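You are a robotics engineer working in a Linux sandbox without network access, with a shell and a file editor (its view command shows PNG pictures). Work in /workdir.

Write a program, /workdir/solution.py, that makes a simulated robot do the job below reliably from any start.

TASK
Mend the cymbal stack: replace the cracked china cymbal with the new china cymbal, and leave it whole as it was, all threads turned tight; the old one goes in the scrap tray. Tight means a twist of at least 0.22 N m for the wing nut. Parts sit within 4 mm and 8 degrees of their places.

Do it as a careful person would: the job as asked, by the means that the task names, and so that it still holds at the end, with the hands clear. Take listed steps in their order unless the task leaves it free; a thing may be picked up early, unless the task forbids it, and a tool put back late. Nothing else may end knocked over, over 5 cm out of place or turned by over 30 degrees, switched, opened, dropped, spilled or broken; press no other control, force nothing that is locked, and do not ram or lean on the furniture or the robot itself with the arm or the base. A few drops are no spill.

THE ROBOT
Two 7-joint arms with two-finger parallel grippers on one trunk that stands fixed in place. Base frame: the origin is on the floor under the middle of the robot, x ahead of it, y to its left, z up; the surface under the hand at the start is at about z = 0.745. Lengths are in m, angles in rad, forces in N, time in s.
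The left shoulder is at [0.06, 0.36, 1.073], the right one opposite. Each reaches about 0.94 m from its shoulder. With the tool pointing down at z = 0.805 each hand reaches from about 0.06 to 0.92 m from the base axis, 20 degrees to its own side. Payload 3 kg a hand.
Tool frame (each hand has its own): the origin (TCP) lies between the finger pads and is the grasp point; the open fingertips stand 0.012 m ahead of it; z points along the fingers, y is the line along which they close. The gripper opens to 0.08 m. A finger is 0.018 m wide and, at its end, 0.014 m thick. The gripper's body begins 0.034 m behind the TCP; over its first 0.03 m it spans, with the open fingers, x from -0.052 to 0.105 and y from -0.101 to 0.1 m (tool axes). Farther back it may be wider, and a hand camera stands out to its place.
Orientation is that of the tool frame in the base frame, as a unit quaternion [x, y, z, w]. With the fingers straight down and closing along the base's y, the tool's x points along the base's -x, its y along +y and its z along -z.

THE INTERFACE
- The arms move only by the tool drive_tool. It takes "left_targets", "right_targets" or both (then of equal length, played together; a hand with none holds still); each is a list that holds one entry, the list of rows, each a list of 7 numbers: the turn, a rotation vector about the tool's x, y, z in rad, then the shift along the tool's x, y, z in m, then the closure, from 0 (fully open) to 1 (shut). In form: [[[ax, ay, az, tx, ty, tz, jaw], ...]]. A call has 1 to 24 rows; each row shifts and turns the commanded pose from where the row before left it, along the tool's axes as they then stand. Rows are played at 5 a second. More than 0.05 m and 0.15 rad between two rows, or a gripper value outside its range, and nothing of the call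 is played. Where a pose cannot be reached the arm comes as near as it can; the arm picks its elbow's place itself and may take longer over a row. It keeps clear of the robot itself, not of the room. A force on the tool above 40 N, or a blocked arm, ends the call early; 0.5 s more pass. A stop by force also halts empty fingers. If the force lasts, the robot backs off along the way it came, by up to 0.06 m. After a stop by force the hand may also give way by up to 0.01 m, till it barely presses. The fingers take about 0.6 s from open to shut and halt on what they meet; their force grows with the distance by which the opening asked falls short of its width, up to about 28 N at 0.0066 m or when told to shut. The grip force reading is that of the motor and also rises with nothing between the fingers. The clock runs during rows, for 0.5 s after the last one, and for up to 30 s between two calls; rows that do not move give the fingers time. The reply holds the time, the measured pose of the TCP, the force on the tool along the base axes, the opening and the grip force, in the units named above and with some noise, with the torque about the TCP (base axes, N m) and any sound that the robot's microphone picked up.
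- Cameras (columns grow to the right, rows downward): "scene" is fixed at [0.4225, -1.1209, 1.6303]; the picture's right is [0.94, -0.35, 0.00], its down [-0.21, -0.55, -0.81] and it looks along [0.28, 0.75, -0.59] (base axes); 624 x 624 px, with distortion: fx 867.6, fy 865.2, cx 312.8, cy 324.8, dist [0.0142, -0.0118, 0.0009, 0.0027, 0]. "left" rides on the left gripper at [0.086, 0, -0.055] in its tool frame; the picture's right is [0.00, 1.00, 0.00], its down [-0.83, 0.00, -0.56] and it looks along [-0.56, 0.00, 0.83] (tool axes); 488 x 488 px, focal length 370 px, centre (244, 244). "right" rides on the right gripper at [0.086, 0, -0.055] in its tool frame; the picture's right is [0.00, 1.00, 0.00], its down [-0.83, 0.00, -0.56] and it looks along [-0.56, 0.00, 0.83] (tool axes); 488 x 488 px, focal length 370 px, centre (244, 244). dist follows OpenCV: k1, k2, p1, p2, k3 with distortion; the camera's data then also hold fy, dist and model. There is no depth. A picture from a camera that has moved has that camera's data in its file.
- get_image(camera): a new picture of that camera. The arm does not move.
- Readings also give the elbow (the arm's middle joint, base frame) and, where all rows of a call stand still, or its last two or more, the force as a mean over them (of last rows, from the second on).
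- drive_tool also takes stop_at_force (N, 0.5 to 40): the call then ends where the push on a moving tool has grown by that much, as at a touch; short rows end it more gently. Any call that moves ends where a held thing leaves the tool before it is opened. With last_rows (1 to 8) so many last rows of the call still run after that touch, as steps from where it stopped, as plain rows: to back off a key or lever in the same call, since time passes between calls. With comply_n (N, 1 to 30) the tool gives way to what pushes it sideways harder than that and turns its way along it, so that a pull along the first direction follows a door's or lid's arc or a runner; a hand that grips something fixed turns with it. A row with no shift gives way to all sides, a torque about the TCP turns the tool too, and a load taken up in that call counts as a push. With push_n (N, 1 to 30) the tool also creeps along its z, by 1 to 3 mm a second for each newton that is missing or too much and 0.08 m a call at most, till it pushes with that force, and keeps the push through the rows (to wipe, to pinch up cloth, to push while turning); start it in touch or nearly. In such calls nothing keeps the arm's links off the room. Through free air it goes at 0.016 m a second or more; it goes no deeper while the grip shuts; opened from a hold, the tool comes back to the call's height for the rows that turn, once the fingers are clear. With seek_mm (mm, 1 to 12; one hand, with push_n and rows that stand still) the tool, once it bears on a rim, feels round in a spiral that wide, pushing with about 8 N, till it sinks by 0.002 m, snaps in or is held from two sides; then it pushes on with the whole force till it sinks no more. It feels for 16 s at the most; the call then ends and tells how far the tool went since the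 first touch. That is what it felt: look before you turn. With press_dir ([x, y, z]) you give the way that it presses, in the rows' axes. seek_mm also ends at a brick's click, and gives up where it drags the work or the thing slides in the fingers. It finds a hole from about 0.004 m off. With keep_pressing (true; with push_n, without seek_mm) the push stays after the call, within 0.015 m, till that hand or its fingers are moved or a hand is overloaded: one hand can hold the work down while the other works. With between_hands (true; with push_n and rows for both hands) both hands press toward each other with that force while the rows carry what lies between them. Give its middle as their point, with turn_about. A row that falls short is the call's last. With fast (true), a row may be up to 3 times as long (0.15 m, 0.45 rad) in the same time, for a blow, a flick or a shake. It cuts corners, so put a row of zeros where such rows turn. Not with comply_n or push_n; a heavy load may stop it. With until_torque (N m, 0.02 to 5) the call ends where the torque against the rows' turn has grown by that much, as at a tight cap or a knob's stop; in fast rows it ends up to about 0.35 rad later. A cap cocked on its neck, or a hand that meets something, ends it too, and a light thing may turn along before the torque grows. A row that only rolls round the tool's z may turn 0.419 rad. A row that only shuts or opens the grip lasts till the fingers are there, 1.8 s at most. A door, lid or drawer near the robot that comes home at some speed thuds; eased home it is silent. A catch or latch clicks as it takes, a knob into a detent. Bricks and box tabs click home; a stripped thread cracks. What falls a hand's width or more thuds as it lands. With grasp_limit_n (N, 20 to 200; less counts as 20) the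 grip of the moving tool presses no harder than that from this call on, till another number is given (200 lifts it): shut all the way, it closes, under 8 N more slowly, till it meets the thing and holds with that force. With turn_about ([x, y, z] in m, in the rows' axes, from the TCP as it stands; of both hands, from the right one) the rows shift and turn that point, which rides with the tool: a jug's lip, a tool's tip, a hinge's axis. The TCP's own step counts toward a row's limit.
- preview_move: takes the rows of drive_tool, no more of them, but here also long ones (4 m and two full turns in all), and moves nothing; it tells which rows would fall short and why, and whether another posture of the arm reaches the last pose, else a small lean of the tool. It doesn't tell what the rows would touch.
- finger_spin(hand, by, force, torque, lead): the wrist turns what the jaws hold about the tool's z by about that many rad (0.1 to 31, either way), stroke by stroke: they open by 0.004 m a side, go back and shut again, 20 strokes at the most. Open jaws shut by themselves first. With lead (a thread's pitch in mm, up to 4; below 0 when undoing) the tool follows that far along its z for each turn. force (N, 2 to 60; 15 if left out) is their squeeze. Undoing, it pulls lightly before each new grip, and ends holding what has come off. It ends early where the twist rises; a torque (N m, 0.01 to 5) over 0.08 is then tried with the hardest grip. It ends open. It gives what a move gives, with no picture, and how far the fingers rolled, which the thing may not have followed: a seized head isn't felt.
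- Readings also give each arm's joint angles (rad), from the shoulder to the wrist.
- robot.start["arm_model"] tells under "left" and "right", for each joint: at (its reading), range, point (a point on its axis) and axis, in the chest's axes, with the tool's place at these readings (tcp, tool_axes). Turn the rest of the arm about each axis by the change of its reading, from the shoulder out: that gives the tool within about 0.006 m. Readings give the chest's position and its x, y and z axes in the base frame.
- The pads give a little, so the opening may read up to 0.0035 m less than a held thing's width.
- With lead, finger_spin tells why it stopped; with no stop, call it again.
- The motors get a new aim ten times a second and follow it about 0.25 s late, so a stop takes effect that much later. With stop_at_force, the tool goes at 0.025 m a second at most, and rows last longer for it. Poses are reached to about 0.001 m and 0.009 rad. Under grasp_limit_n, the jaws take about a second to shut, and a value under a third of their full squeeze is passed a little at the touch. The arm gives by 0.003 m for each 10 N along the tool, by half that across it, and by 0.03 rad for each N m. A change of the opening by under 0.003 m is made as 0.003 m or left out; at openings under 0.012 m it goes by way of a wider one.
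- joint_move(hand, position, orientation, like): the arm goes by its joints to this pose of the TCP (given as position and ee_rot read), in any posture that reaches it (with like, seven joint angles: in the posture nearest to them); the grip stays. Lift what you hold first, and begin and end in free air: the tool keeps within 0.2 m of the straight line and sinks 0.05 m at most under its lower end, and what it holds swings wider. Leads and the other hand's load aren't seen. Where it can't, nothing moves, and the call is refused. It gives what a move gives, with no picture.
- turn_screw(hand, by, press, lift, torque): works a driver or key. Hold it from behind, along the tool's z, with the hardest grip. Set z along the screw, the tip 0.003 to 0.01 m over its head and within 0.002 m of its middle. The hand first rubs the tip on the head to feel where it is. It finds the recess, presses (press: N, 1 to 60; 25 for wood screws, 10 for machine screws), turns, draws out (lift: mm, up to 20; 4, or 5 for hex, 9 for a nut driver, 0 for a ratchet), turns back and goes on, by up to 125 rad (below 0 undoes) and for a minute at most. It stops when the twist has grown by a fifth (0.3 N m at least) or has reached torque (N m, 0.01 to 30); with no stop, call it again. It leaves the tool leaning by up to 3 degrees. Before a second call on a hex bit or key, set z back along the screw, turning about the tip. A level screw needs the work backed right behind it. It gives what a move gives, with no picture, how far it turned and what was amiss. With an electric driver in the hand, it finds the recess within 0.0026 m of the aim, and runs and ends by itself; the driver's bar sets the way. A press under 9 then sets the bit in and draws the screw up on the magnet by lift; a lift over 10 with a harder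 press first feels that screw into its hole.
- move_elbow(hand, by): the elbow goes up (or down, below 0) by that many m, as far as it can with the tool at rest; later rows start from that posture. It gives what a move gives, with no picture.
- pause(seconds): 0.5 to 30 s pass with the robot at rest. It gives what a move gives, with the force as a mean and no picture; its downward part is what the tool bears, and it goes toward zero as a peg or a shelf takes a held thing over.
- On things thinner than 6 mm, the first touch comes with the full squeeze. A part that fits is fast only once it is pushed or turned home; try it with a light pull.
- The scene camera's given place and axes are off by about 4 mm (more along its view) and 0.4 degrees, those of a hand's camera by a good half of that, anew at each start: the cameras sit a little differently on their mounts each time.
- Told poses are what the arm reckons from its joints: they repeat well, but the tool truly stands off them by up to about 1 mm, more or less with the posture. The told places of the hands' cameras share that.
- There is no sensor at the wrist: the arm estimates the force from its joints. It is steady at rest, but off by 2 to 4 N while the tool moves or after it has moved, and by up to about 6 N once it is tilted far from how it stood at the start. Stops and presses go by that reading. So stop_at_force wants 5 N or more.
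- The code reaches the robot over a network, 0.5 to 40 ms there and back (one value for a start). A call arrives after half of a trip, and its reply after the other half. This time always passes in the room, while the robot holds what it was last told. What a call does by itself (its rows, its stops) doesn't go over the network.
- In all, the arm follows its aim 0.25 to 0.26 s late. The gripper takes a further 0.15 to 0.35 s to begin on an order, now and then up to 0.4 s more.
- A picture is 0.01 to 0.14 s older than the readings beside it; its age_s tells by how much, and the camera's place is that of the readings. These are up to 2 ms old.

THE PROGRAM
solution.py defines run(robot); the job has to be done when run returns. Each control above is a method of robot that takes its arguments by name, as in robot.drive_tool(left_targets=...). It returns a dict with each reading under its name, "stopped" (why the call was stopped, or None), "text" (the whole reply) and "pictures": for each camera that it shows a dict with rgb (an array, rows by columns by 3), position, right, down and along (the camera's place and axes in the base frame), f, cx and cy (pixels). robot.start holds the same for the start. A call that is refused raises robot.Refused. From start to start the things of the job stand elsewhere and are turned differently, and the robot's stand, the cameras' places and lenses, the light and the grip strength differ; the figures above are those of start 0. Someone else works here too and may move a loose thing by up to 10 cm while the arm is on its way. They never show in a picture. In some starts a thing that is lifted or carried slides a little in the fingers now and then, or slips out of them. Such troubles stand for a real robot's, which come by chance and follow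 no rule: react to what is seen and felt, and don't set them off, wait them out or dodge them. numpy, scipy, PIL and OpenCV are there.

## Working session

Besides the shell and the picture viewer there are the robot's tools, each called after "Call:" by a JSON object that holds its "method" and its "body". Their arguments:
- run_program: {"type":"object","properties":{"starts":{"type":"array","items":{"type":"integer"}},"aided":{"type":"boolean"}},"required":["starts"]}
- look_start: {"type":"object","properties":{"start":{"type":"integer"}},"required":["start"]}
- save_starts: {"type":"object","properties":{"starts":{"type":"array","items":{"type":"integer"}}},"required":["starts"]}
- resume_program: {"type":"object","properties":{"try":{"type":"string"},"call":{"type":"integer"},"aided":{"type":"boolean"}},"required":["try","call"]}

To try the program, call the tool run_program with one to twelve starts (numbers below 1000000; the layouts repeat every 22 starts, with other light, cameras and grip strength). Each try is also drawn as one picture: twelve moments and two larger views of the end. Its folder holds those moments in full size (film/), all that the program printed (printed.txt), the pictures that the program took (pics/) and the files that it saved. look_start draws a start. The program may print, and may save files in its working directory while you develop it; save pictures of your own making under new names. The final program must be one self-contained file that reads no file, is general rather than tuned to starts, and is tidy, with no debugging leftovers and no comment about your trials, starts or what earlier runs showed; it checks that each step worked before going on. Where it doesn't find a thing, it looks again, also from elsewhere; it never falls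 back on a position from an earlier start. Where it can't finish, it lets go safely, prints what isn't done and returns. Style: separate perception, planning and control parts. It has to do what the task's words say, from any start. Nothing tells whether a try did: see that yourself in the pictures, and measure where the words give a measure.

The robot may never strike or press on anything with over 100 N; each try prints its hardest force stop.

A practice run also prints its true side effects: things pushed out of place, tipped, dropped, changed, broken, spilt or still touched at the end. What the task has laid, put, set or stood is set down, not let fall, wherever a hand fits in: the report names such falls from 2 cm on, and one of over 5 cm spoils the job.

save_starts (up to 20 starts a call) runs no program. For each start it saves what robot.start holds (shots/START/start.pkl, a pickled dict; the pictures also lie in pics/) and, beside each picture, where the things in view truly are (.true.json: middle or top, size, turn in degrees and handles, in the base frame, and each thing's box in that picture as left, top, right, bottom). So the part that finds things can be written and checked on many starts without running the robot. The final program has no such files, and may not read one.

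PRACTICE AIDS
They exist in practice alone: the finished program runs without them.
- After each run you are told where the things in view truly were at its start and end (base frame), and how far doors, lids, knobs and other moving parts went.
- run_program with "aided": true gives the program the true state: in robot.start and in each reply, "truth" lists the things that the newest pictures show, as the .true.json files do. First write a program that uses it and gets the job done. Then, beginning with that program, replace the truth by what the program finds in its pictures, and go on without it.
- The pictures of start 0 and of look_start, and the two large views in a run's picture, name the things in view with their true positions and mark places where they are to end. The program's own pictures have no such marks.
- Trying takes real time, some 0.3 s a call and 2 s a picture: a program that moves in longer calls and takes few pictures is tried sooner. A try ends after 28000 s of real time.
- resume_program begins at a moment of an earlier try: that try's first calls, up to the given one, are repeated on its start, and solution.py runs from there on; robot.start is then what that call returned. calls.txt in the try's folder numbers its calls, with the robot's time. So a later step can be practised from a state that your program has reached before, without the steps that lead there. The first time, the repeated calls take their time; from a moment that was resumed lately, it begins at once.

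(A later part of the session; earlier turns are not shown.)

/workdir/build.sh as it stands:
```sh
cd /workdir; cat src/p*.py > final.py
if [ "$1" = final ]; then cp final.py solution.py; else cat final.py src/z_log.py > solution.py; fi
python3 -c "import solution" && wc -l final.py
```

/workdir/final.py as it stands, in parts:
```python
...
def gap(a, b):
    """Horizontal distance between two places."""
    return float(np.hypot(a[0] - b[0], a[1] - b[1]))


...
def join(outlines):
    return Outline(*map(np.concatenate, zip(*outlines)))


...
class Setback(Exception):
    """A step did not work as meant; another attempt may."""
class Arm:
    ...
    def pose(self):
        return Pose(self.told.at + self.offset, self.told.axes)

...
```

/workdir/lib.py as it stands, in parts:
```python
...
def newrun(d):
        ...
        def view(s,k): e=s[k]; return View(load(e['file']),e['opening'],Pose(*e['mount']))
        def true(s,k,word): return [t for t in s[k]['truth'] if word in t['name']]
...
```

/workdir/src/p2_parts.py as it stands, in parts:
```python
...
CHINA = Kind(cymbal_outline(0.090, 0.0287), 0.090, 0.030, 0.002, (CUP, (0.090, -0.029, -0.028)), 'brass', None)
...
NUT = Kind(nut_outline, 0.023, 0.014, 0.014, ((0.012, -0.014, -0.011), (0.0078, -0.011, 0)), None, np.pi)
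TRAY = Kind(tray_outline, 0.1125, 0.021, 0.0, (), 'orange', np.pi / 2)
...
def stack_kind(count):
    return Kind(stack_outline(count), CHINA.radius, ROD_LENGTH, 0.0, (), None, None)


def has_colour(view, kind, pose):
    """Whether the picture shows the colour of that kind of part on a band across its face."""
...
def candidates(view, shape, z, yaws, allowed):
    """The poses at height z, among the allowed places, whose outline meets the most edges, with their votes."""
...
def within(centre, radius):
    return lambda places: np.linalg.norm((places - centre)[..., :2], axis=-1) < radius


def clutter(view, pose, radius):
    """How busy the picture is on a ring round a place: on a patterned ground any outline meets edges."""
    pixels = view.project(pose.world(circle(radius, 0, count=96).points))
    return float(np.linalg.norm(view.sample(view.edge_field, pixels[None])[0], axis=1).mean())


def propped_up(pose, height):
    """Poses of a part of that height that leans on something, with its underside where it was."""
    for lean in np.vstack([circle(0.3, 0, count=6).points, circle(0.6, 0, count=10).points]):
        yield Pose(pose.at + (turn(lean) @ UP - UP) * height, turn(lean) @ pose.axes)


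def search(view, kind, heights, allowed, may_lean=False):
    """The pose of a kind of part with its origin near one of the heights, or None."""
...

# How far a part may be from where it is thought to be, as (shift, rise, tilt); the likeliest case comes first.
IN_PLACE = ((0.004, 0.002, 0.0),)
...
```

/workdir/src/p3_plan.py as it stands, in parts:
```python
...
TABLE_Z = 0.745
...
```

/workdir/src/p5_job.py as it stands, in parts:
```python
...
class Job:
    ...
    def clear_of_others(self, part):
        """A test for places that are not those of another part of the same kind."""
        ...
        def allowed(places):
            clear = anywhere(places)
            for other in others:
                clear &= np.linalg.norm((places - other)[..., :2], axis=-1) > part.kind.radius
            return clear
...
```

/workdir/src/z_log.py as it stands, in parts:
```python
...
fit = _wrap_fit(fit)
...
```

```bash
cd /workdir && cat src/p5_job.py
```

```text
# ---------------------------------------------------------------------------
# Control: the job
# ---------------------------------------------------------------------------

class Part:
    def __init__(self, name, kind):
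        self.name, self.kind = name, kind
        self.pose = None        # where it was last seen
        self.hold = None        # its pose in the tool's frame, while it is held
        self.parking = None     # its place on the table


class Job:
    TIGHT = 0.32                # N m that the nut must bear at rest: the task's 0.22 and the reading's error

    def __init__(self, robot):
        self.left, self.right = Arm(robot, 'left'), Arm(robot, 'right')
        self.nut = Part('wing nut', NUT)
        self.top_felt, self.middle_felt = Part('top felt', FELT), Part('middle felt', FELT)
        self.bell = Part('bell cymbal', BELL)
        self.cracked, self.new = Part('cracked china', CHINA), Part('new china', CHINA)
        self.stacked = [self.cracked, self.middle_felt, self.bell, self.top_felt, self.nut]
        self.parts = self.stacked + [self.new]
        self.held = {}          # arm: part
        self.tip = self.peg = self.tray = None

    def steps(self):
        left, right, between_nut_and_china = self.left, self.right, [self.top_felt, self.bell, self.middle_felt]
        return [('finding the stack', self.find_stack),
                ('finding the new china and the tray', self.find_supplies),
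                ('undoing the wing nut', self.take_off_nut),
                *[(f'taking off the {part.name}', partial(self.park, left, part))
                  for part in between_nut_and_china + [self.cracked]],
                ('clearing the left hand', partial(self.rest, left)),
                ('putting the cracked china in the scrap tray', self.scrap),
                ('fetching the new china', partial(self.park, right, self.new)),
                ('clearing the right hand', partial(self.rest, right)),
                *[(f'putting on the {part.name}', partial(self.put_on, part))
                  for part in [self.new] + between_nut_and_china[::-1]],
                ('tightening the wing nut', self.put_on_nut)]

    # -- moving about

    def travel(self, arm, goal):
        """Go to a pose through free air; a stop is looked into before going on."""
        for _ in range(3):
            part = self.held.get(arm)
            hanging = arm.pose.at[2] + 0.003 - lowest(part.kind, arm.pose.carrying(part.hold)) if part else 0.025
            posts = [post for post in (self.tip, self.peg) if post is not None]
            stop = arm.follow(path(arm.side, arm.pose, goal, hanging, posts))
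            if not stop:
                return
            if part:
                self.check_hold(arm)
            if 'held thing' not in stop:
                break
        raise Setback(f'the {arm.side} hand was stopped on its way')

    def rest(self, arm):
        place = np.array([0.6, 0.38 * SIGN[arm.side], 1.0])
        self.travel(arm, Pose(place, leaning(arm.side, place) if arm.pose.tilt < 2.9 else arm.pose.axes))

    def look_at(self, arm, place, height):
        self.travel(arm, viewpoint(arm.side, place, height))
        return arm.look()

    # -- finding things

    def hunt(self, arm, name, detect, near=None):
        """Look down on one part of the table after another till `detect` finds its thing."""
        places = survey_places(arm.side)
        if near is not None:
            places = [at_height(near, TABLE_Z)] + sorted(places, key=partial(gap, near))
        for place in places:
            pose = detect(self.look_at(arm, place, 0.3))
            if pose:
                yield pose
        raise Setback(f'the {name} was not found')

    def find_stack(self):
        self.sight_stack()
        self.note_stacked_poses()
        wishes = {self.nut: (-0.04, 0.305), self.bell: (-0.15, 0.13), self.top_felt: (-0.03, 0.21),
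                  self.middle_felt: (-0.15, 0.28), self.cracked: (-0.165, -0.14)}
        views = [self.look_at(self.left, at_height(self.tip + offset, TABLE_Z), 0.3)
                 for offset in ([-0.12, -0.05, 0], [-0.1, 0.2, 0])]
        places = choose_places(views, self.tip, [(offset, part.kind.radius) for part, offset in wishes.items()])
        for part, place in zip(wishes, places):
            part.parking = place
        self.new.parking = self.cracked.parking

    def sight_stack(self):
        """Measure the place of the rod's tip from close by, with the empty left hand; returns that view."""
        arm, count = self.left, 1 + len(self.stacked)
        heights = TABLE_Z + np.array([0.11, 0.122, 0.134]) if self.tip is None else [self.tip[2]]
        detect = partial(search, kind=stack_kind(count), heights=heights, allowed=anywhere)
        known = [] if self.tip is None else [upright(self.tip)]
        for guess in chain(known, self.hunt(arm, 'stack', detect, self.tip)):
            view = self.look_at(arm, guess.at, 0.05)
            if self.nut in self.stacked:
                pose = recognise(view, stack_kind(count), guess, [(0.005, 0.005 if self.tip is None else 0, 0)], 0.45)
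                tip = pose and pose.at
            else:
                tip = recognise_rod(view, guess.at, count)
            if tip is not None:
                self.tip = tip
                return view

    def note_stacked_poses(self):
        for count, part in enumerate(self.stacked, 2):
            part.pose = upright(self.tip + UP * level_in_stack(count))

    def find_supplies(self):
        self.find_tray()
        heights = TABLE_Z + np.arange(0.03, 0.09, 0.012)
        detect = partial(search, kind=CHINA, heights=heights, allowed=self.clear_of_others(self.new))
        self.new.pose = next(self.hunt(self.right, self.new.name, detect))
        self.peg = self.new.pose.at + UP * 0.012

    def find_tray(self):
        detect = partial(search, kind=TRAY, heights=[TABLE_Z + 0.03], allowed=anywhere)
        near = None if self.tray is None else self.tray.at
        self.tray = next(self.hunt(self.right, 'scrap tray', detect, near))

    def clear_of_others(self, part):
        """A test for places that are not those of another part of the same kind."""
        others = [other.pose.at for other in self.parts if other is not part and other.kind is part.kind
                  and other.pose is not None and (other not in self.stacked or part.kind is CHINA)]

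        def allowed(places):
            clear = anywhere(places)
            for other in others:
                clear &= np.linalg.norm((places - other)[..., :2], axis=-1) > part.kind.radius
            return clear
        return allowed

    def locate(self, arm, part):
        """Measure a part's pose from close by, searching for it if it is not where it was."""
        kind = part.kind
        if part in self.stacked:
            view = self.sight_stack()
            self.note_stacked_poses()
            if kind is NUT:
                pose = search(view, NUT, self.tip[2] + np.array([0.001, 0.008]), within(self.tip, 0.004))
            else:
                pose = recognise(view, kind, part.pose, IN_PLACE)
            if pose is None:
                self.stacked.remove(part)
                raise Setback(f'the {part.name} is not on the stack')
            part.pose = pose
            return
        heights = TABLE_Z + kind.height + np.arange(0.002, 0.11, 0.015)
        detect = partial(search, kind=kind, heights=heights, allowed=self.clear_of_others(part), may_lean=True)
        for guess in chain([part.pose], self.hunt(arm, part.name, detect, part.pose.at)):
            pose = recognise(self.look_at(arm, guess.at, 0.08), kind, guess, RESTING, 0.43)
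            if pose is not None:
                part.pose = pose
                return

    # -- taking and leaving parts

    def reach_round(self, arm, part, **how):
        """Bring the open fingers round a part, and make sure that it is still there."""
        arm.set_opening(GRIPS[part.kind].opening)
        goal = grip_pose(arm.side, part.kind, part.pose, **how)
        self.travel(arm, Pose(at_height(goal.at, arm.pose.at[2]), goal.axes))
        if not arm.feel_to(goal):
            raise Setback(f'the fingers met something on their way to the {part.name}')
        pose = recognise(arm.look(), part.kind, part.pose, REACHED)
        if pose is None:
            raise Setback(f'the {part.name} is not between the fingers')
        part.pose = pose
        goal = grip_pose(arm.side, part.kind, pose, **how)
        if arm.distance_to(goal) > 0.003:
            arm.feel_to(goal)
        arm.settle(goal)

    def grip(self, arm, part):
        grip = GRIPS[part.kind]
        if part.kind is not FELT:
            arm.set_opening(grip.squeeze)
        else:
            for _ in range(6):          # felt may spring away from the fingers as they meet it
                arm.set_opening(grip.squeeze + 0.0065)
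                arm.set_opening(grip.squeeze)
                if not arm.hold_still() and 1.2 < arm.squeeze < 4.5:
                    break
        if not arm.gripping or abs(arm.opening - grip.width) > 0.004:
            raise Setback(f'the grip on the {part.name} is not as wide as it should be')

    def lift(self, arm, part):
        """Lift a gripped part straight up till it is clear of what it was on."""
        part.hold = arm.pose.inverse().carrying(part.pose)
        self.held[arm] = part
        clear = max([TABLE_Z + 0.03] + [post[2] for post in (self.tip, self.peg) if gap(post, part.pose.at) < 0.135])
        lifted = arm.feel_to(arm.pose.raised(clear + 0.01 - lowest(part.kind, part.pose)), limit=10)
        self.check_hold(arm)
        if not lifted:
            raise Setback(f'the {part.name} does not come free')
        if part in self.stacked:
            self.stacked.remove(part)

    def swing_for(self, arm, part, destination):
        """How to turn the grip, so that the hand is clear of other parts and the part arrives unturned."""
        if part in self.stacked or part.kind is NUT:
            return 0.0
        wish = 0.0
        if destination is not None:
            wish = part.pose.yaw + bearing(arm.side, destination) - bearing(arm.side, part.pose.at)
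        obstacles = [(other.pose.at + UP * top, radius) for other in self.parts if other is not part
                     for radius, _, top in other.kind.solids]
        return clearest_swing(arm.side, part.kind, part.pose, np.clip(wish, -0.6, 0.7), obstacles)

    def pick(self, arm, part, destination=None):
        self.locate(arm, part)
        self.reach_round(arm, part, swing=self.swing_for(arm, part, destination))
        self.grip(arm, part)
        self.lift(arm, part)

    def check_hold(self, arm):
        """See how the held part sits in the fingers now; returns the view with that part left out."""
        part, view = self.held[arm], arm.look()
        if not arm.gripping:
            part.pose = upright(at_height(arm.pose.at, TABLE_Z + part.kind.height))
            del self.held[arm]
            raise Setback(f'the {part.name} has slipped out of the fingers')
        pose = recognise_held(view, part.kind, part.hold, arm.opening)
        if pose is None:
            raise Setback(f'the {part.name} sits badly in the fingers')
        part.pose, part.hold = pose, view.tool.inverse().carrying(pose)
        for radius, bottom, top in part.kind.solids:
            view.mask(pose.world(join([circle(radius, bottom), circle(radius, top)]).points))
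        return view

    def release(self, arm):
        part = self.held.pop(arm)
        part.pose = arm.pose.carrying(part.hold)
        arm.set_opening(GRIPS[part.kind].opening)

    def set_down(self, arm, place):
        """Stand the held part on the surface at a place, and see that it stays there."""
        part = self.held[arm]
        top = place + UP * part.kind.height
        self.travel(arm, placing_pose(arm.side, part.kind, part.hold, top + UP * 0.04))
        self.check_hold(arm)
        goal = placing_pose(arm.side, part.kind, part.hold, top - UP * 0.001)
        arm.feel_to(goal.raised(0.008))
        self.check_hold(arm)
        arm.feel_to(placing_pose(arm.side, part.kind, part.hold, top - UP * 0.001), stride=0.002)
        if arm.pose.carrying(part.hold).at[2] > top[2] + 0.012:
            raise Setback(f'something is in the way under the {part.name}')
        self.release(arm)
        pose = recognise(arm.look(), part.kind, upright(part.pose.at, part.pose.yaw), RESTING[:1])
        arm.follow([arm.pose.raised(0.05)])
        if pose is None:
            raise Setback(f'the {part.name} did not stay where it was set down')
        part.pose = pose

    def park(self, arm, part):
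        self.pick(arm, part)
        self.set_down(arm, part.parking)

    def scrap(self):
        arm, part = self.right, self.cracked
        self.find_tray()
        self.pick(arm, part)
        self.set_down(arm, self.tray.at - UP * TRAY.height)
        self.find_tray()
        if np.abs(self.tray.local(part.pose.at)[:2]).max() > TRAY.radius - CHINA.radius:
            raise Setback('the cracked china is not inside the tray')

    # -- building up the stack

    def aim_at_rod(self, part):
        """Bring the held part to where the camera sees the rod past it, and see that the rod has not moved."""
        arm, kind = self.left, part.kind
        if kind is NUT:
            aside = np.array([0.0, 0.02, 0.005])
        else:
            aside = -outward(arm.side, self.tip) * (kind.radius + 0.025)
        self.travel(arm, placing_pose(arm.side, kind, part.hold, self.tip + UP * (kind.height + 0.013) + aside))
        tip = recognise_rod(self.check_hold(arm), self.tip, 1 + len(self.stacked))
        if tip is None or gap(tip, self.tip) > 0.004:
            raise Setback('the rod is not where it was')

    def thread_on(self, part, level):
        """Lower the held part over the rod till its top is at a level over the tip."""
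        arm, kind = self.left, part.kind

        def pose_at(height, miss):
            return placing_pose(arm.side, kind, part.hold, self.tip + miss + UP * height)

        self.aim_at_rod(part)
        self.travel(arm, pose_at(kind.height + 0.013, 0))
        arm.feel_to(pose_at(kind.seat + 0.009, 0))
        for miss in [np.zeros(3), *circle(0.0012, 0, count=6).points]:
            self.check_hold(arm)
            arm.settle(pose_at(kind.seat + 0.003, miss))
            entered = max(level, kind.seat - 0.008)
            arm.feel_to(pose_at(entered, miss), stride=0.002, limit=6)
            self.check_hold(arm)
            if part.pose.at[2] - self.tip[2] < entered + 0.0025:
                break
            arm.follow([pose_at(kind.seat + 0.004, miss)])
        else:
            raise Setback(f'the {part.name} does not go over the rod')
        arm.feel_to(arm.pose.raised(self.tip[2] + level - part.pose.at[2]))
        self.release(arm)
        self.stacked.append(part)

    def put_on(self, part):
        arm = self.left
        if part not in self.stacked:
            self.sight_stack()
            self.pick(arm, part, self.tip)
            self.thread_on(part, level_in_stack(2 + len(self.stacked)))
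        view = self.sight_stack()
        self.note_stacked_poses()
        pose = recognise(view, part.kind, part.pose, [(0.004, 0.005, 0.03)])
        if pose is None or gap(pose.at, self.tip) > 0.003 or abs(pose.at[2] - part.pose.at[2]) > 0.004:
            self.stacked.remove(part)
            raise Setback(f'the {part.name} does not sit in its place')

    # -- the wing nut

    def regrip_nut(self, yaw, lead):
        """With open fingers, roll back to about a yaw, look at the nut and grip its hub again."""
        arm, nut = self.left, self.nut
        arm.roll(yaw - arm.yaw)
        pose = recognise(arm.look(), NUT, upright(nut.pose.at, nut.pose.yaw), IN_PLACE)
        if pose is None:
            raise Setback('the wing nut is not between the fingers')
        nut.pose = pose
        if gap(pose.at, self.tip) > 0.001:
            self.tip = at_height((pose.at + self.tip) / 2, self.tip[2])
        centred = Pose(at_height(self.tip, pose.at[2]), pose.axes)
        arm.settle(grip_pose(arm.side, NUT, centred, lead, yaw - np.pi / 2))
        self.grip(arm, nut)

    def turn_nut(self, to_yaw, **options):
        arm, nut = self.left, self.nut
        hold = arm.pose.inverse().carrying(nut.pose)
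        stop = arm.roll(to_yaw - arm.yaw, PITCH, **options)
        nut.pose = upright(at_height(self.tip, arm.pose.carrying(hold).at[2]), arm.pose.carrying(hold).yaw)
        return stop

    def nut_is_free(self):
        """Pull lightly: a nut that is still on its thread holds the hand back."""
        arm, start = self.left, self.left.pose
        arm.follow([start.raised(0.003)], stride=0.0015)
        free = arm.pose.at[2] - start.at[2] > 0.002
        arm.follow([start])
        return free

    def take_off_nut(self):
        arm, nut = self.left, self.nut
        if nut not in self.stacked:
            return self.park(arm, nut)
        self.locate(arm, nut)
        self.reach_round(arm, nut, lowest_yaw=NUT_YAWS[0])
        self.grip(arm, nut)
        for _ in range(24):
            self.turn_nut(0.0)
            if nut.pose.at[2] - self.tip[2] > NUT_REST - 0.0015 and self.nut_is_free():
                self.lift(arm, nut)
                return self.set_down(arm, nut.parking)
            arm.set_opening(GRIPS[NUT].opening)
            self.regrip_nut(-np.pi, 0.0)
        raise Setback('the wing nut does not come off')

    def twist_nut(self):
        """Turn the nut on in small steps till it resists the resting hand; returns the twist that letting go takes off."""
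        arm = self.left
        arm.hold_still()
        unloaded = arm.twist
        for yaw in np.arange(arm.yaw - 0.06, -np.pi, -0.06):
            self.turn_nut(yaw)
            arm.hold_still()
            if arm.twist - unloaded > self.TIGHT + 0.03:
                break
        loaded = arm.twist
        arm.set_opening(GRIPS[NUT].opening)
        return loaded - arm.twist

    def put_on_nut(self):
        arm, nut, lead = self.left, self.nut, -0.45
        if nut in self.stacked:
            self.locate(arm, nut)
            self.reach_round(arm, nut)
        else:
            self.sight_stack()
            self.pick(arm, nut)
            self.thread_on(nut, NUT_REST)
        resisted = False
        for _ in range(24):
            self.regrip_nut(wrapped(nut.pose.yaw + lead, NUT_YAWS[1] - np.pi, np.pi), lead)
            down = nut.pose.at[2] - self.tip[2] < level_in_stack(len(STACK)) + 0.002
            if resisted and down:
                twist = self.twist_nut()
                if twist >= self.TIGHT:
                    arm.follow([arm.pose.raised(0.06)])
                    return
                resisted = twist > 0.15
                continue
            stop = self.turn_nut(-np.pi, stride=0.07 if down or resisted else 0.4, until_torque=0.4)
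            arm.set_opening(GRIPS[NUT].opening)
            if stop and resisted:
                self.take_off_nut()
                raise Setback('the wing nut binds before it is down')
            resisted = bool(stop)
        raise Setback('the wing nut does not get tight')

    # -- when things go wrong

    def free_hand(self, arm):
        """Leave whatever the hand holds in a safe place, and draw the hand up."""
        part = self.held.get(arm)
        if part and part not in self.stacked:
            with suppress(Setback):
                self.travel(arm, placing_pose(arm.side, part.kind, part.hold, part.parking + UP * 0.07))
            above_table = lowest(part.kind, arm.pose.carrying(part.hold)) - TABLE_Z
            arm.feel_to(arm.pose.raised(-above_table - 0.002), stride=0.003)
        if arm in self.held:
            self.release(arm)
        elif arm.closure:
            arm.set_opening(0.08)
        if arm.pose.at[2] < TABLE_Z + 0.17:
            arm.feel_to(Pose(at_height(arm.pose.at, TABLE_Z + 0.17), arm.pose.axes), limit=12)

    def attempt(self, step, times=5):
        """Returns None once the step has worked, else its last setback."""
        last = None
        for _ in range(times):
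            try:
                step()
                return None
            except Setback as setback:
                last = setback
                for arm in (self.left, self.right):
                    with suppress(Setback):
                        self.free_hand(arm)
        return last


def run(robot):
    job = Job(robot)
    steps = job.steps()
    for index, (name, step) in enumerate(steps):
        setback = job.attempt(step)
        if setback:
            print(f'Gave up {name}: {setback}. Not done:', ', '.join(name for name, _ in steps[index:]))
            break
    else:
        print('The stack is mended and the cracked china lies in the scrap tray.')
    for arm in (job.left, job.right):
        job.attempt(partial(job.rest, arm), times=1)
```

```bash
cd /workdir && cat searchtest.py lib.py scores.py showlog.sh; ls runs | tail -40; nproc
```

```text
from lib import *
import sys
K={'nut':NUT,'felt':FELT,'bell':BELL,'cracked':CHINA,'new':CHINA}
def test(d,k,word,may_lean=True):
    r=newrun(d);v=r.view(k);kind=K[word];T=r.true(k,word)
    t0=time.time()
    other=[np.array(t['centre']) for w in ('cracked','new') if w!=word and kind is CHINA for t in r.true(k,w)]
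    def allowed(p):
        c=anywhere(p)
        for o in other: c&=np.linalg.norm((p-o)[...,:2],axis=-1)>0.09
        return c
    p=search(v,kind,TABLE_Z+kind.height+np.arange(0.002,0.11,0.015),allowed,may_lean)
    m=p and fit(v,kind.outline,p,0.001,0.001,0.01)
    print(d[-11:],k,word,'true',[([round(c*1000) for c in t['centre']],t['tilt']) for t in T],'->',p and ((p.world(-UP*(0.003 if kind is NUT else kind.height/2))*1000).round(),round(np.degrees(p.tilt)),round(m.score,2),round(clutter(v,p,kind.radius+.015),2)),'%.0fs'%(time.time()-t0),flush=True)
if __name__=='__main__':
  for d in sorted(sum([glob.glob(a) for a in sys.argv[1:]],[])):
    word=None;n=0
    for l in open(d+'/log.txt'):
        g=re.search(r'>> locate (.*)',l)
        if g: w=[w for w in K if w in g[1]][0]; n=n if w==word else 0; word=w
        if re.search(r'search 0.0(23|175|65|9) ',l) and word and int(l.split()[0])>30 and n<2:
            n+=1;test(d,int(l.split()[0]),word)
import glob
_src=''.join(open(f).read() for f in sorted(glob.glob('/workdir/src/p[0-3]*.py')))
exec(compile(_src,'lib','exec'))
from dev import load,mont,truth
import re,json,os,time
np.set_printoptions(precision=2,suppress=True,linewidth=170)
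def draw(view,shape,pose,k=3,box=None,col=(0,255,0),img=None):
    o=shape(pose.local(view.camera.at));px=view.project(pose.world(o.points));sh=view.shows(px)
    a=cv2.resize(view.rgb.astype(np.uint8),None,fx=k,fy=k,interpolation=cv2.INTER_CUBIC) if img is None else img
    for p,s in zip(px,sh):
        cv2.circle(a,tuple(int(v*16) for v in ((p+.5)*k-.5)),18,col if s else (0,0,255),-1,cv2.LINE_AA,4)
    if box is not None:
        c=view.project(pose.at) if np.isscalar(box) else np.array(box[:2]);h=box if np.isscalar(box) else box[2]
        a=cv2.getRectSubPix(a,(2*h*k,2*h*k),(float(int(c[0]*k)),float(int(c[1]*k))))
    return a
def oldrun(d,mountpic=None):
    """pictures of an exploration run with opening and truth"""
    w={'l':0.08,'r':0.08};seq=[]
    for l in open(d+'/printed.txt'):
        m=re.match(r'([lr]) .* w ([\d.]+) ',l)
        if m: w[m[1]]=float(m[2])
        if 'TRUTH' in l: seq.append((dict(w),eval(l.split('TRUTH')[1])))
    fs=[f for f in sorted(glob.glob(d+'/pics/*.png')) if '/000_' not in f]
    assert len(fs)==len(seq),(len(fs),len(seq))
    s=int(d.split('start')[1]);M={k:find_mount(load(f'shots/{s}/pics/000_{k}'))[0] for k in ('left','right')}
    out=[]
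    for f,(w,t) in zip(fs,seq):
        k='left' if 'left' in f else 'right'
        out.append((os.path.basename(f)[:-4],View(load(f),w[k[0]],M[k]),t))
    return out
def newrun(d):
    import pickle
    v=pickle.load(open(d+'/views.pkl','rb'))
    fs=sorted([f for f in glob.glob(d+'/pics/*.png') if '/000_' not in f],key=lambda f:int(os.path.basename(f).split('_')[0]))
    assert len(fs)>=len(v),(len(fs),len(v))
    class R(dict):
        def view(s,k): e=s[k]; return View(load(e['file']),e['opening'],Pose(*e['mount']))
        def true(s,k,word): return [t for t in s[k]['truth'] if word in t['name']]
    r=R(v)
    for k,f in zip(sorted(v),fs): r[k]['file']=f
    return r
import glob,re,collections,sys,numpy as np
S=collections.defaultdict(list)
for d in sorted(sum([glob.glob(a) for a in sys.argv[1:]],[])):
    ctx='';name=''
    for l in open(d+'/log.txt'):
        g=re.search(r'>> (\S+) ?(.*)',l)
        if g and g[1] not in('free_hand',): 
            if g[2]: name=g[2].split()[-1] if 'cymbal' not in g[2] else 'bell'
            ctx=g[1]+' '+(name if g[1] not in('sight_stack','find_stack') else '')
        g=re.search(r'fit (\S+) \[([^]]*)\].*score ([\d.]+) seen ([\d.]+)',l)
        if g:
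            z=float(g[2].split()[2]);S[(ctx,g[1][-4:],'table' if z<790 else 'high')].append((float(g[3]),float(g[4])))
for k,v in sorted(S.items()):
    v=np.array(v);print(*k,len(v),'low',*np.sort(v[:,0])[:5],'med',round(np.median(v[:,0]),2),'seen',v[:,1].min())
#!/bin/sh
# usage: showlog.sh rundir from to [truthword]
awk -v a=$2 -v b=$3 '$1>=a && $1<=b' $1/log.txt | python3 -c "
import sys,re
w='$4'
for l in sys.stdin:
    l=l.rstrip()
    if ' PIC ' in l:
        head,rest=l.split(' PIC ');cam=rest.split()[0]
        items=re.findall(r'([a-z ]{3,5}\[[^\]]*\] t\S+ y\S+)',rest[len(cam):])
        l=head+' PIC '+cam[0]+' '+' '.join(i.strip() for i in items if w and re.search(w,i))
    l=re.sub(r'^\s*(\d+)\s+[\d.]+\s+\d+',r'\1',l);l=re.sub(r' +',' ',l).replace(\"{'stop_at_force': \",'{sf').replace('recognise','rec').replace('[ ','[').replace(' ]',']').replace(', ',',')
    print(l[:230])
"
016_start0
017_start0
018_start15
018_start16
018_start17
018_start18
018_start19
018_start20
018_start21
018_start22
018_start23
018_start24
018_start25
018_start26
019_start17
020_start17
021_start17
022_start17
023_start16
024_start16
025_start27
025_start28
025_start29
025_start30
025_start31
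025_start32
025_start33
025_start34
025_start35
025_start36
025_start37
025_start38
026_start39
026_start40
026_start41
026_start42
026_start43
026_start44
026_start45
026_start46
2
```

```bash
cd /workdir && python3 - <<'E'
p='src/p5_job.py';s=open(p).read()
s=s.replace("""        detect = partial(search, kind=kind, heights=heights, allowed=self.clear_of_others(part), may_lean=True)
""","""        clear, near = self.clear_of_others(part), within(part.pose.at, 0.3)
        detect = partial(search, kind=kind, heights=heights, allowed=lambda places: clear(places) & near(places),
                         may_lean=kind is not NUT)
""")
open(p,'w').write(s)
E
cat > merit.py <<'E'
from lib import *
import sys
# replays the ordinary searches of logged runs and prints score, clutter and error
for d in sorted(sum([glob.glob(a) for a in sys.argv[1:]],[])):
    r=newrun(d);out=[];n=collections=0;seen=set();tip=None
    L=open(d+'/log.txt').read().split('\n')
    for l in L:
        g=re.search(r'search (\S+) \(array\(\[([^]]*)\]',l)
        if not g: continue
        k=int(l.split()[0]);rad=float(g[1]);at=np.array([float(x) for x in g[2].split(',')])/1000
        v=r.view(k)
        if 'stack' not in seen: what,kind,h,al='stack',stack_kind(6),TABLE_Z+np.array([0.11,0.122,0.134]),anywhere
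        elif rad==0.1125: what,kind,h,al='tray',TRAY,[TABLE_Z+0.03],anywhere
        elif rad==0.09 and 'new' not in seen:
            c=[np.array(t['centre']) for t in r.true(k,'cracked')]
            what,kind,h,al='new',CHINA,TABLE_Z+np.arange(0.03,0.09,0.012),(lambda p:~within(c[0],0.09)(p)) if c else anywhere
        elif rad==0.023 and 'nut' not in seen: what,kind,h,al='nut',NUT,0.867+np.array([0.001,0.008]),within(at,0.004)
        else: continue
        seen.add(what)
        p=search(v,kind,h,al)
        if p is None: out.append(what+' NONE');continue
        m=fit(v,kind.outline,p,0.001,0.001)
        out.append('%s %.2f-%.2f e%.0f'%(what,m.score,clutter(v,p,kind.radius+.015),1000*gap(p.at,at)))
    print(d[-7:],' | '.join(out),flush=True)
E
(python3 merit.py 'runs/025*' > /tmp/m1.txt &  python3 merit.py 'runs/026*' 'runs/018_start1*' > /tmp/m2.txt; wait); cat /tmp/m1.txt /tmp/m2.txt
```

```text
Traceback (most recent call last):
Traceback (most recent call last):
  File "/workdir/merit.py", line 10, in <module>
    k=int(l.split()[0]);rad=float(g[1]);at=np.array([float(x) for x in g[2].split(',')])/1000
                            ~~~~~^^^^^^
  File "/workdir/merit.py", line 10, in <module>
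    k=int(l.split()[0]);rad=float(g[1]);at=np.array([float(x) for x in g[2].split(',')])/1000
                            ~~~~~^^^^^^
ValueError: could not convert string to float: 'None'
ValueError: could not convert string to float: 'None'
```

```bash
cd /workdir && sed -i 's/rad=float(g\[1\])/rad=0.09 if g[1]=="None" else float(g[1])/' merit.py && (python3 merit.py 'runs/025*' > /tmp/m1.txt &  python3 merit.py 'runs/026*' 'runs/018_start1*' > /tmp/m2.txt; wait); cat /tmp/m1.txt /tmp/m2.txt
```

```text
start27 stack 0.72-0.12 e0 | tray 0.80-0.24 e0 | new 0.78-0.07 e0 | nut NONE | tray 0.77-0.34 e2 | tray 0.77-0.35 e2
start28 stack 0.75-0.10 e0 | tray 0.80-0.23 e0 | new 0.77-0.14 e0 | nut NONE | tray 0.77-0.36 e0 | tray 0.77-0.35 e0
start29 stack 0.67-0.09 e0 | tray 0.77-0.29 e0 | new 0.73-0.12 e0 | nut NONE | tray 0.81-0.35 e0 | tray 0.80-0.35 e0
start30 stack 0.67-0.11 e0 | tray 0.81-0.23 e0 | new 0.78-0.14 e0 | nut NONE | tray 0.77-0.32 e0 | tray 0.78-0.33 e0
start31 stack 0.72-0.10 e0 | tray 0.78-0.23 e6 | new 0.76-0.13 e0 | nut NONE | tray 0.76-0.35 e2 | tray 0.77-0.34 e2
start32 stack 0.69-0.13 e0 | tray 0.78-0.25 e0 | new 0.81-0.07 e0 | nut NONE | tray 0.80-0.35 e0 | tray 0.80-0.35 e0
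start33 stack 0.72-0.10 e0 | tray 0.88-0.21 e0 | new 0.80-0.12 e0 | nut NONE | tray 0.81-0.34 e0 | tray 0.82-0.33 e0
start34 stack 0.75-0.11 e0 | tray 0.78-0.22 e0 | new 0.75-0.14 e0 | nut NONE | tray 0.75-0.35 e0 | tray 0.74-0.34 e2
start35 stack 0.72-0.11 e0 | tray 0.77-0.23 e0 | new 0.71-0.14 e0 | nut NONE | tray 0.75-0.34 e0 | tray 0.71-0.36 e0
start36 stack 0.71-0.06 e0 | tray 0.72-0.29 e0 | new 0.68-0.08 e0 | nut NONE | tray 0.70-0.33 e2 | tray 0.70-0.33 e4
start37 stack 0.67-0.12 e0 | tray 0.82-0.23 e0 | new 0.77-0.14 e0 | nut NONE | tray 0.77-0.35 e0 | tray 0.77-0.35 e0
start38 stack 0.76-0.12 e0 | tray 0.80-0.23 e6 | new 0.78-0.17 e0 | nut NONE | tray 0.79-0.37 e0 | tray 0.78-0.37 e0
start15 stack 0.74-0.13 e0 | tray 0.81-0.23 e0 | new 0.78-0.16 e0 | nut NONE | tray 0.76-0.34 e0 | tray 0.74-0.35 e0
start16 stack 0.71-0.11 e0 | tray 0.77-0.18 e8 | new 0.77-0.12 e0 | nut NONE | tray 0.77-0.35 e0 | tray 0.77-0.36 e7
start17 stack 0.73-0.14 e0 | tray 0.79-0.22 e0 | new 0.73-0.15 e0 | nut NONE | tray 0.73-0.32 e0 | tray 0.72-0.31 e3
start18 stack 0.74-0.11 e0 | tray 0.80-0.22 e0 | new 0.78-0.15 e0 | nut NONE | tray 0.78-0.36 e0 | tray 0.79-0.36 e25 | tray 0.77-0.32 e29 | tray 0.79-0.34 e0 | tray 0.79-0.36 e0
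start19 stack 0.72-0.11 e0 | tray 0.81-0.22 e0 | new 0.80-0.13 e0 | nut NONE | tray 0.77-0.33 e0 | tray 0.79-0.34 e6
start39 stack 0.75-0.12 e0 | tray 0.78-0.23 e0 | new 0.73-0.16 e0 | nut NONE
start40 stack 0.74-0.12 e0 | tray 0.79-0.22 e0 | new 0.74-0.13 e0 | nut NONE | tray 0.73-0.35 e0 | tray 0.72-0.35 e0 | tray 0.74-0.35 e0 | tray 0.75-0.36 e0 | tray 0.74-0.37 e0
start41 stack 0.66-0.12 e0 | tray 0.81-0.21 e0 | new 0.79-0.14 e0 | nut NONE
start42 stack 0.65-0.07 e0 | tray 0.79-0.29 e0 | new 0.78-0.08 e0 | nut NONE | tray 0.76-0.32 e0 | tray 0.77-0.33 e1
start43 stack 0.74-0.13 e0 | tray 0.79-0.25 e0 | new 0.78-0.06 e0 | nut NONE | tray 0.80-0.38 e0 | tray 0.79-0.36 e2 | tray 0.78-0.37 e2 | tray 0.79-0.36 e2
start44 stack 0.72-0.11 e0 | tray 0.77-0.23 e0 | new 0.73-0.14 e0 | nut NONE
start45 stack 0.72-0.11 e0 | tray 0.79-0.22 e0 | new 0.78-0.13 e0 | nut NONE
start46 stack 0.69-0.10 e0 | tray 0.79-0.28 e0 | new 0.74-0.10 e0 | nut NONE
```

```bash
cd /workdir && grep -n "def search" -A22 src_v2/p2_parts.py; grep -n "search" src_v2/p5_job.py; grep -n "def hunt" -A14 src_v2/p5_job.py
```

```text
155:def search(view, kind, heights, allowed, shape=None, count=3):
156-    """The best match for a kind of part (or a round shape) with its origin near one of the heights, or None."""
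157-    shape, symmetry = shape or kind.outline, kind and kind.symmetry
158-    yaws = np.arange(12) * symmetry / 12 if symmetry else [0.0]
159-    found = [c for z in heights for c in candidates(view, shape, z, yaws, allowed, count)]
160-    found = [pose for _, pose in sorted(found, key=lambda c: -c[0]) if not kind or has_colour(view, kind, pose)]
161-    matches = [fit(view, shape, pose, 0.004, 0.006, yaw=0.2 if symmetry else 0, samples=300)
162-               for pose in found[:2 * count]]
163-    return max(filter(is_sure, matches), key=lambda match: match.score, default=None)
164-
165-
166-def is_sure(match):
167-    return match.score > 0.45 and match.seen > 0.4
168-
169-
170-def recognise(view, kind, guess, shift, rise, tilt=0.0, yaw=0.6):
171-    """The pose of a part that is thought to be near `guess`, or None."""
172-    match = fit(view, kind.outline, guess, shift, rise, tilt, yaw if kind.symmetry else 0.0, samples=900)
173-    return match.pose if is_sure(match) and has_colour(view, kind, match.pose) else None
174-
175-
176-def recognise_rod(view, tip, count):
177-    """The place of the rod's bare tip, thought to be near `tip` over `count` parts, or None."""
101:            return search(view, None, heights, anywhere, shape)
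122:        detect = partial(search, kind=CHINA, heights=heights, allowed=self.clear_of_others(self.new))
127:        detect = partial(search, kind=TRAY, heights=[TABLE_Z + 0.03], allowed=anywhere)
144:        """Measure a part's pose from close by, searching for it if it is not where it was."""
150:                match = search(view, NUT, self.tip[2] + np.array([0.001, 0.008]), within(self.tip, 0.003))
160:        detect = partial(search, kind=kind, heights=heights, allowed=self.clear_of_others(part))
71:    def hunt(self, arm, name, detect, near=None):
72-        """Look down on one part of the table after another till `detect` finds its thing."""
73-        places = survey_places(arm.side)
74-        if near is not None:
75-            places = [at_height(near, TABLE_Z)] + sorted(places, key=partial(gap, near))
76-        for place in places:
77-            match = detect(self.look_at(arm, place, 0.3))
78-            if match:
79-                yield match.pose
80-        raise Setback(f'the {name} was not found')
81-
82-    def find_stack(self):
83-        self.sight_stack()
84-        self.note_stacked_poses()
85-        wishes = {self.nut: (-0.03, 0.21), self.bell: (-0.15, 0.13), self.top_felt: (-0.03, 0.305),
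```

```bash
cd /workdir && python3 - <<'E'
p='src/p2_parts.py';s=open(p).read()
a=s.index('def search(');b=s.index('# How far a part may be')
s=s[:a]+'''def search(view, kind, heights, allowed, least=0.45, stray=False):
    """The pose of a kind of part with its origin near one of the heights, or None. A stray one may lie aslant."""
    def merit(match):
        plausible = match.seen > 0.4 and has_colour(view, kind, match.pose) and allowed(match.pose.at)
        return plausible * (match.score - (clutter(view, match.pose, kind.radius + 0.015) if stray else 0))

    yaws, play = (np.arange(12) * kind.symmetry / 12, 0.2) if kind.symmetry else ([0.0], 0.0)
    found = sorted((c for z in heights for c in candidates(view, kind.outline, z, yaws, allowed)), key=lambda c: -c[0])
    guesses = [pose for _, pose in found if has_colour(view, kind, pose)][:6]
    matches = [fit(view, kind.outline, pose, 0.004, 0.008, yaw=play, samples=300) for pose in guesses]
    if stray and kind is not NUT and max(map(merit, matches), default=0) < 0.45:
        matches += [fit(view, kind.outline, lean, 0.012, 0.015, 0.2, play, samples=300)
                    for pose in guesses for lean in propped_up(pose, kind.height)]
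    best = max(matches, key=merit, default=None)
    return best.pose if best and merit(best) > least else None


'''+s[b:]
open(p,'w').write(s)
p='src/p5_job.py';s=open(p).read()
s=s.replace("may_lean=kind is not NUT)","least=0.33, stray=True)")
s=s.replace("within(self.tip, 0.004))","within(self.tip, 0.004), 0.33)")
open(p,'w').write(s)
E
sed -i 's/p=search(v,kind,h,al)/p=search(v,kind,h,al,0.33 if what=="nut" else 0.45)/' merit.py; sed -i 's/allowed,may_lean)/allowed,0.33,True)/' searchtest.py
(python3 merit.py 'runs/025*' > /tmp/m1.txt &  python3 merit.py 'runs/026*' 'runs/018_start1*' > /tmp/m2.txt; wait); cat /tmp/m1.txt /tmp/m2.txt | grep -o "nut [^|]*" | tr '\n' ' '; grep -c NONE /tmp/m1.txt /tmp/m2.txt; sh build.sh
```

```text
nut 0.72-0.54 e0  nut 0.71-0.51 e0  nut 0.62-0.46 e0  nut 0.61-0.41 e0  nut 0.66-0.48 e0  nut 0.65-0.47 e0  nut 0.66-0.50 e0  nut 0.71-0.51 e0  nut 0.69-0.53 e0  nut 0.72-0.51 e0  nut 0.59-0.43 e0  nut 0.72-0.49 e0  nut 0.69-0.59 e0  nut 0.66-0.50 e0  nut 0.67-0.49 e0  nut 0.65-0.51 e0  nut 0.68-0.46 e0  nut 0.71-0.53 e0 nut 0.67-0.44 e0  nut 0.59-0.49 e0 nut 0.59-0.38 e0  nut 0.71-0.48 e0  nut 0.66-0.43 e0 nut 0.67-0.47 e0 nut 0.68-0.52 e0 /tmp/m1.txt:0
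/tmp/m2.txt:0
1220 final.py
```

```bash
cd /workdir && python3 - <<'E'
p='src/p5_job.py';s=open(p).read()
old="""            if pose is not None:
                part.pose = pose
                return

    # -- taking and leaving parts"""
new="""            if pose is not None:
                break
        part.pose = pose
        if kind is NUT and gap(pose.at, self.tip) < 0.004:
            self.stacked.append(part)
            raise Setback('the wing nut is on the rod')

    # -- taking and leaving parts"""
assert old in s
s=s.replace(old,new)
open(p,'w').write(s)
E
sh build.sh
```

```text
1223 final.py
```

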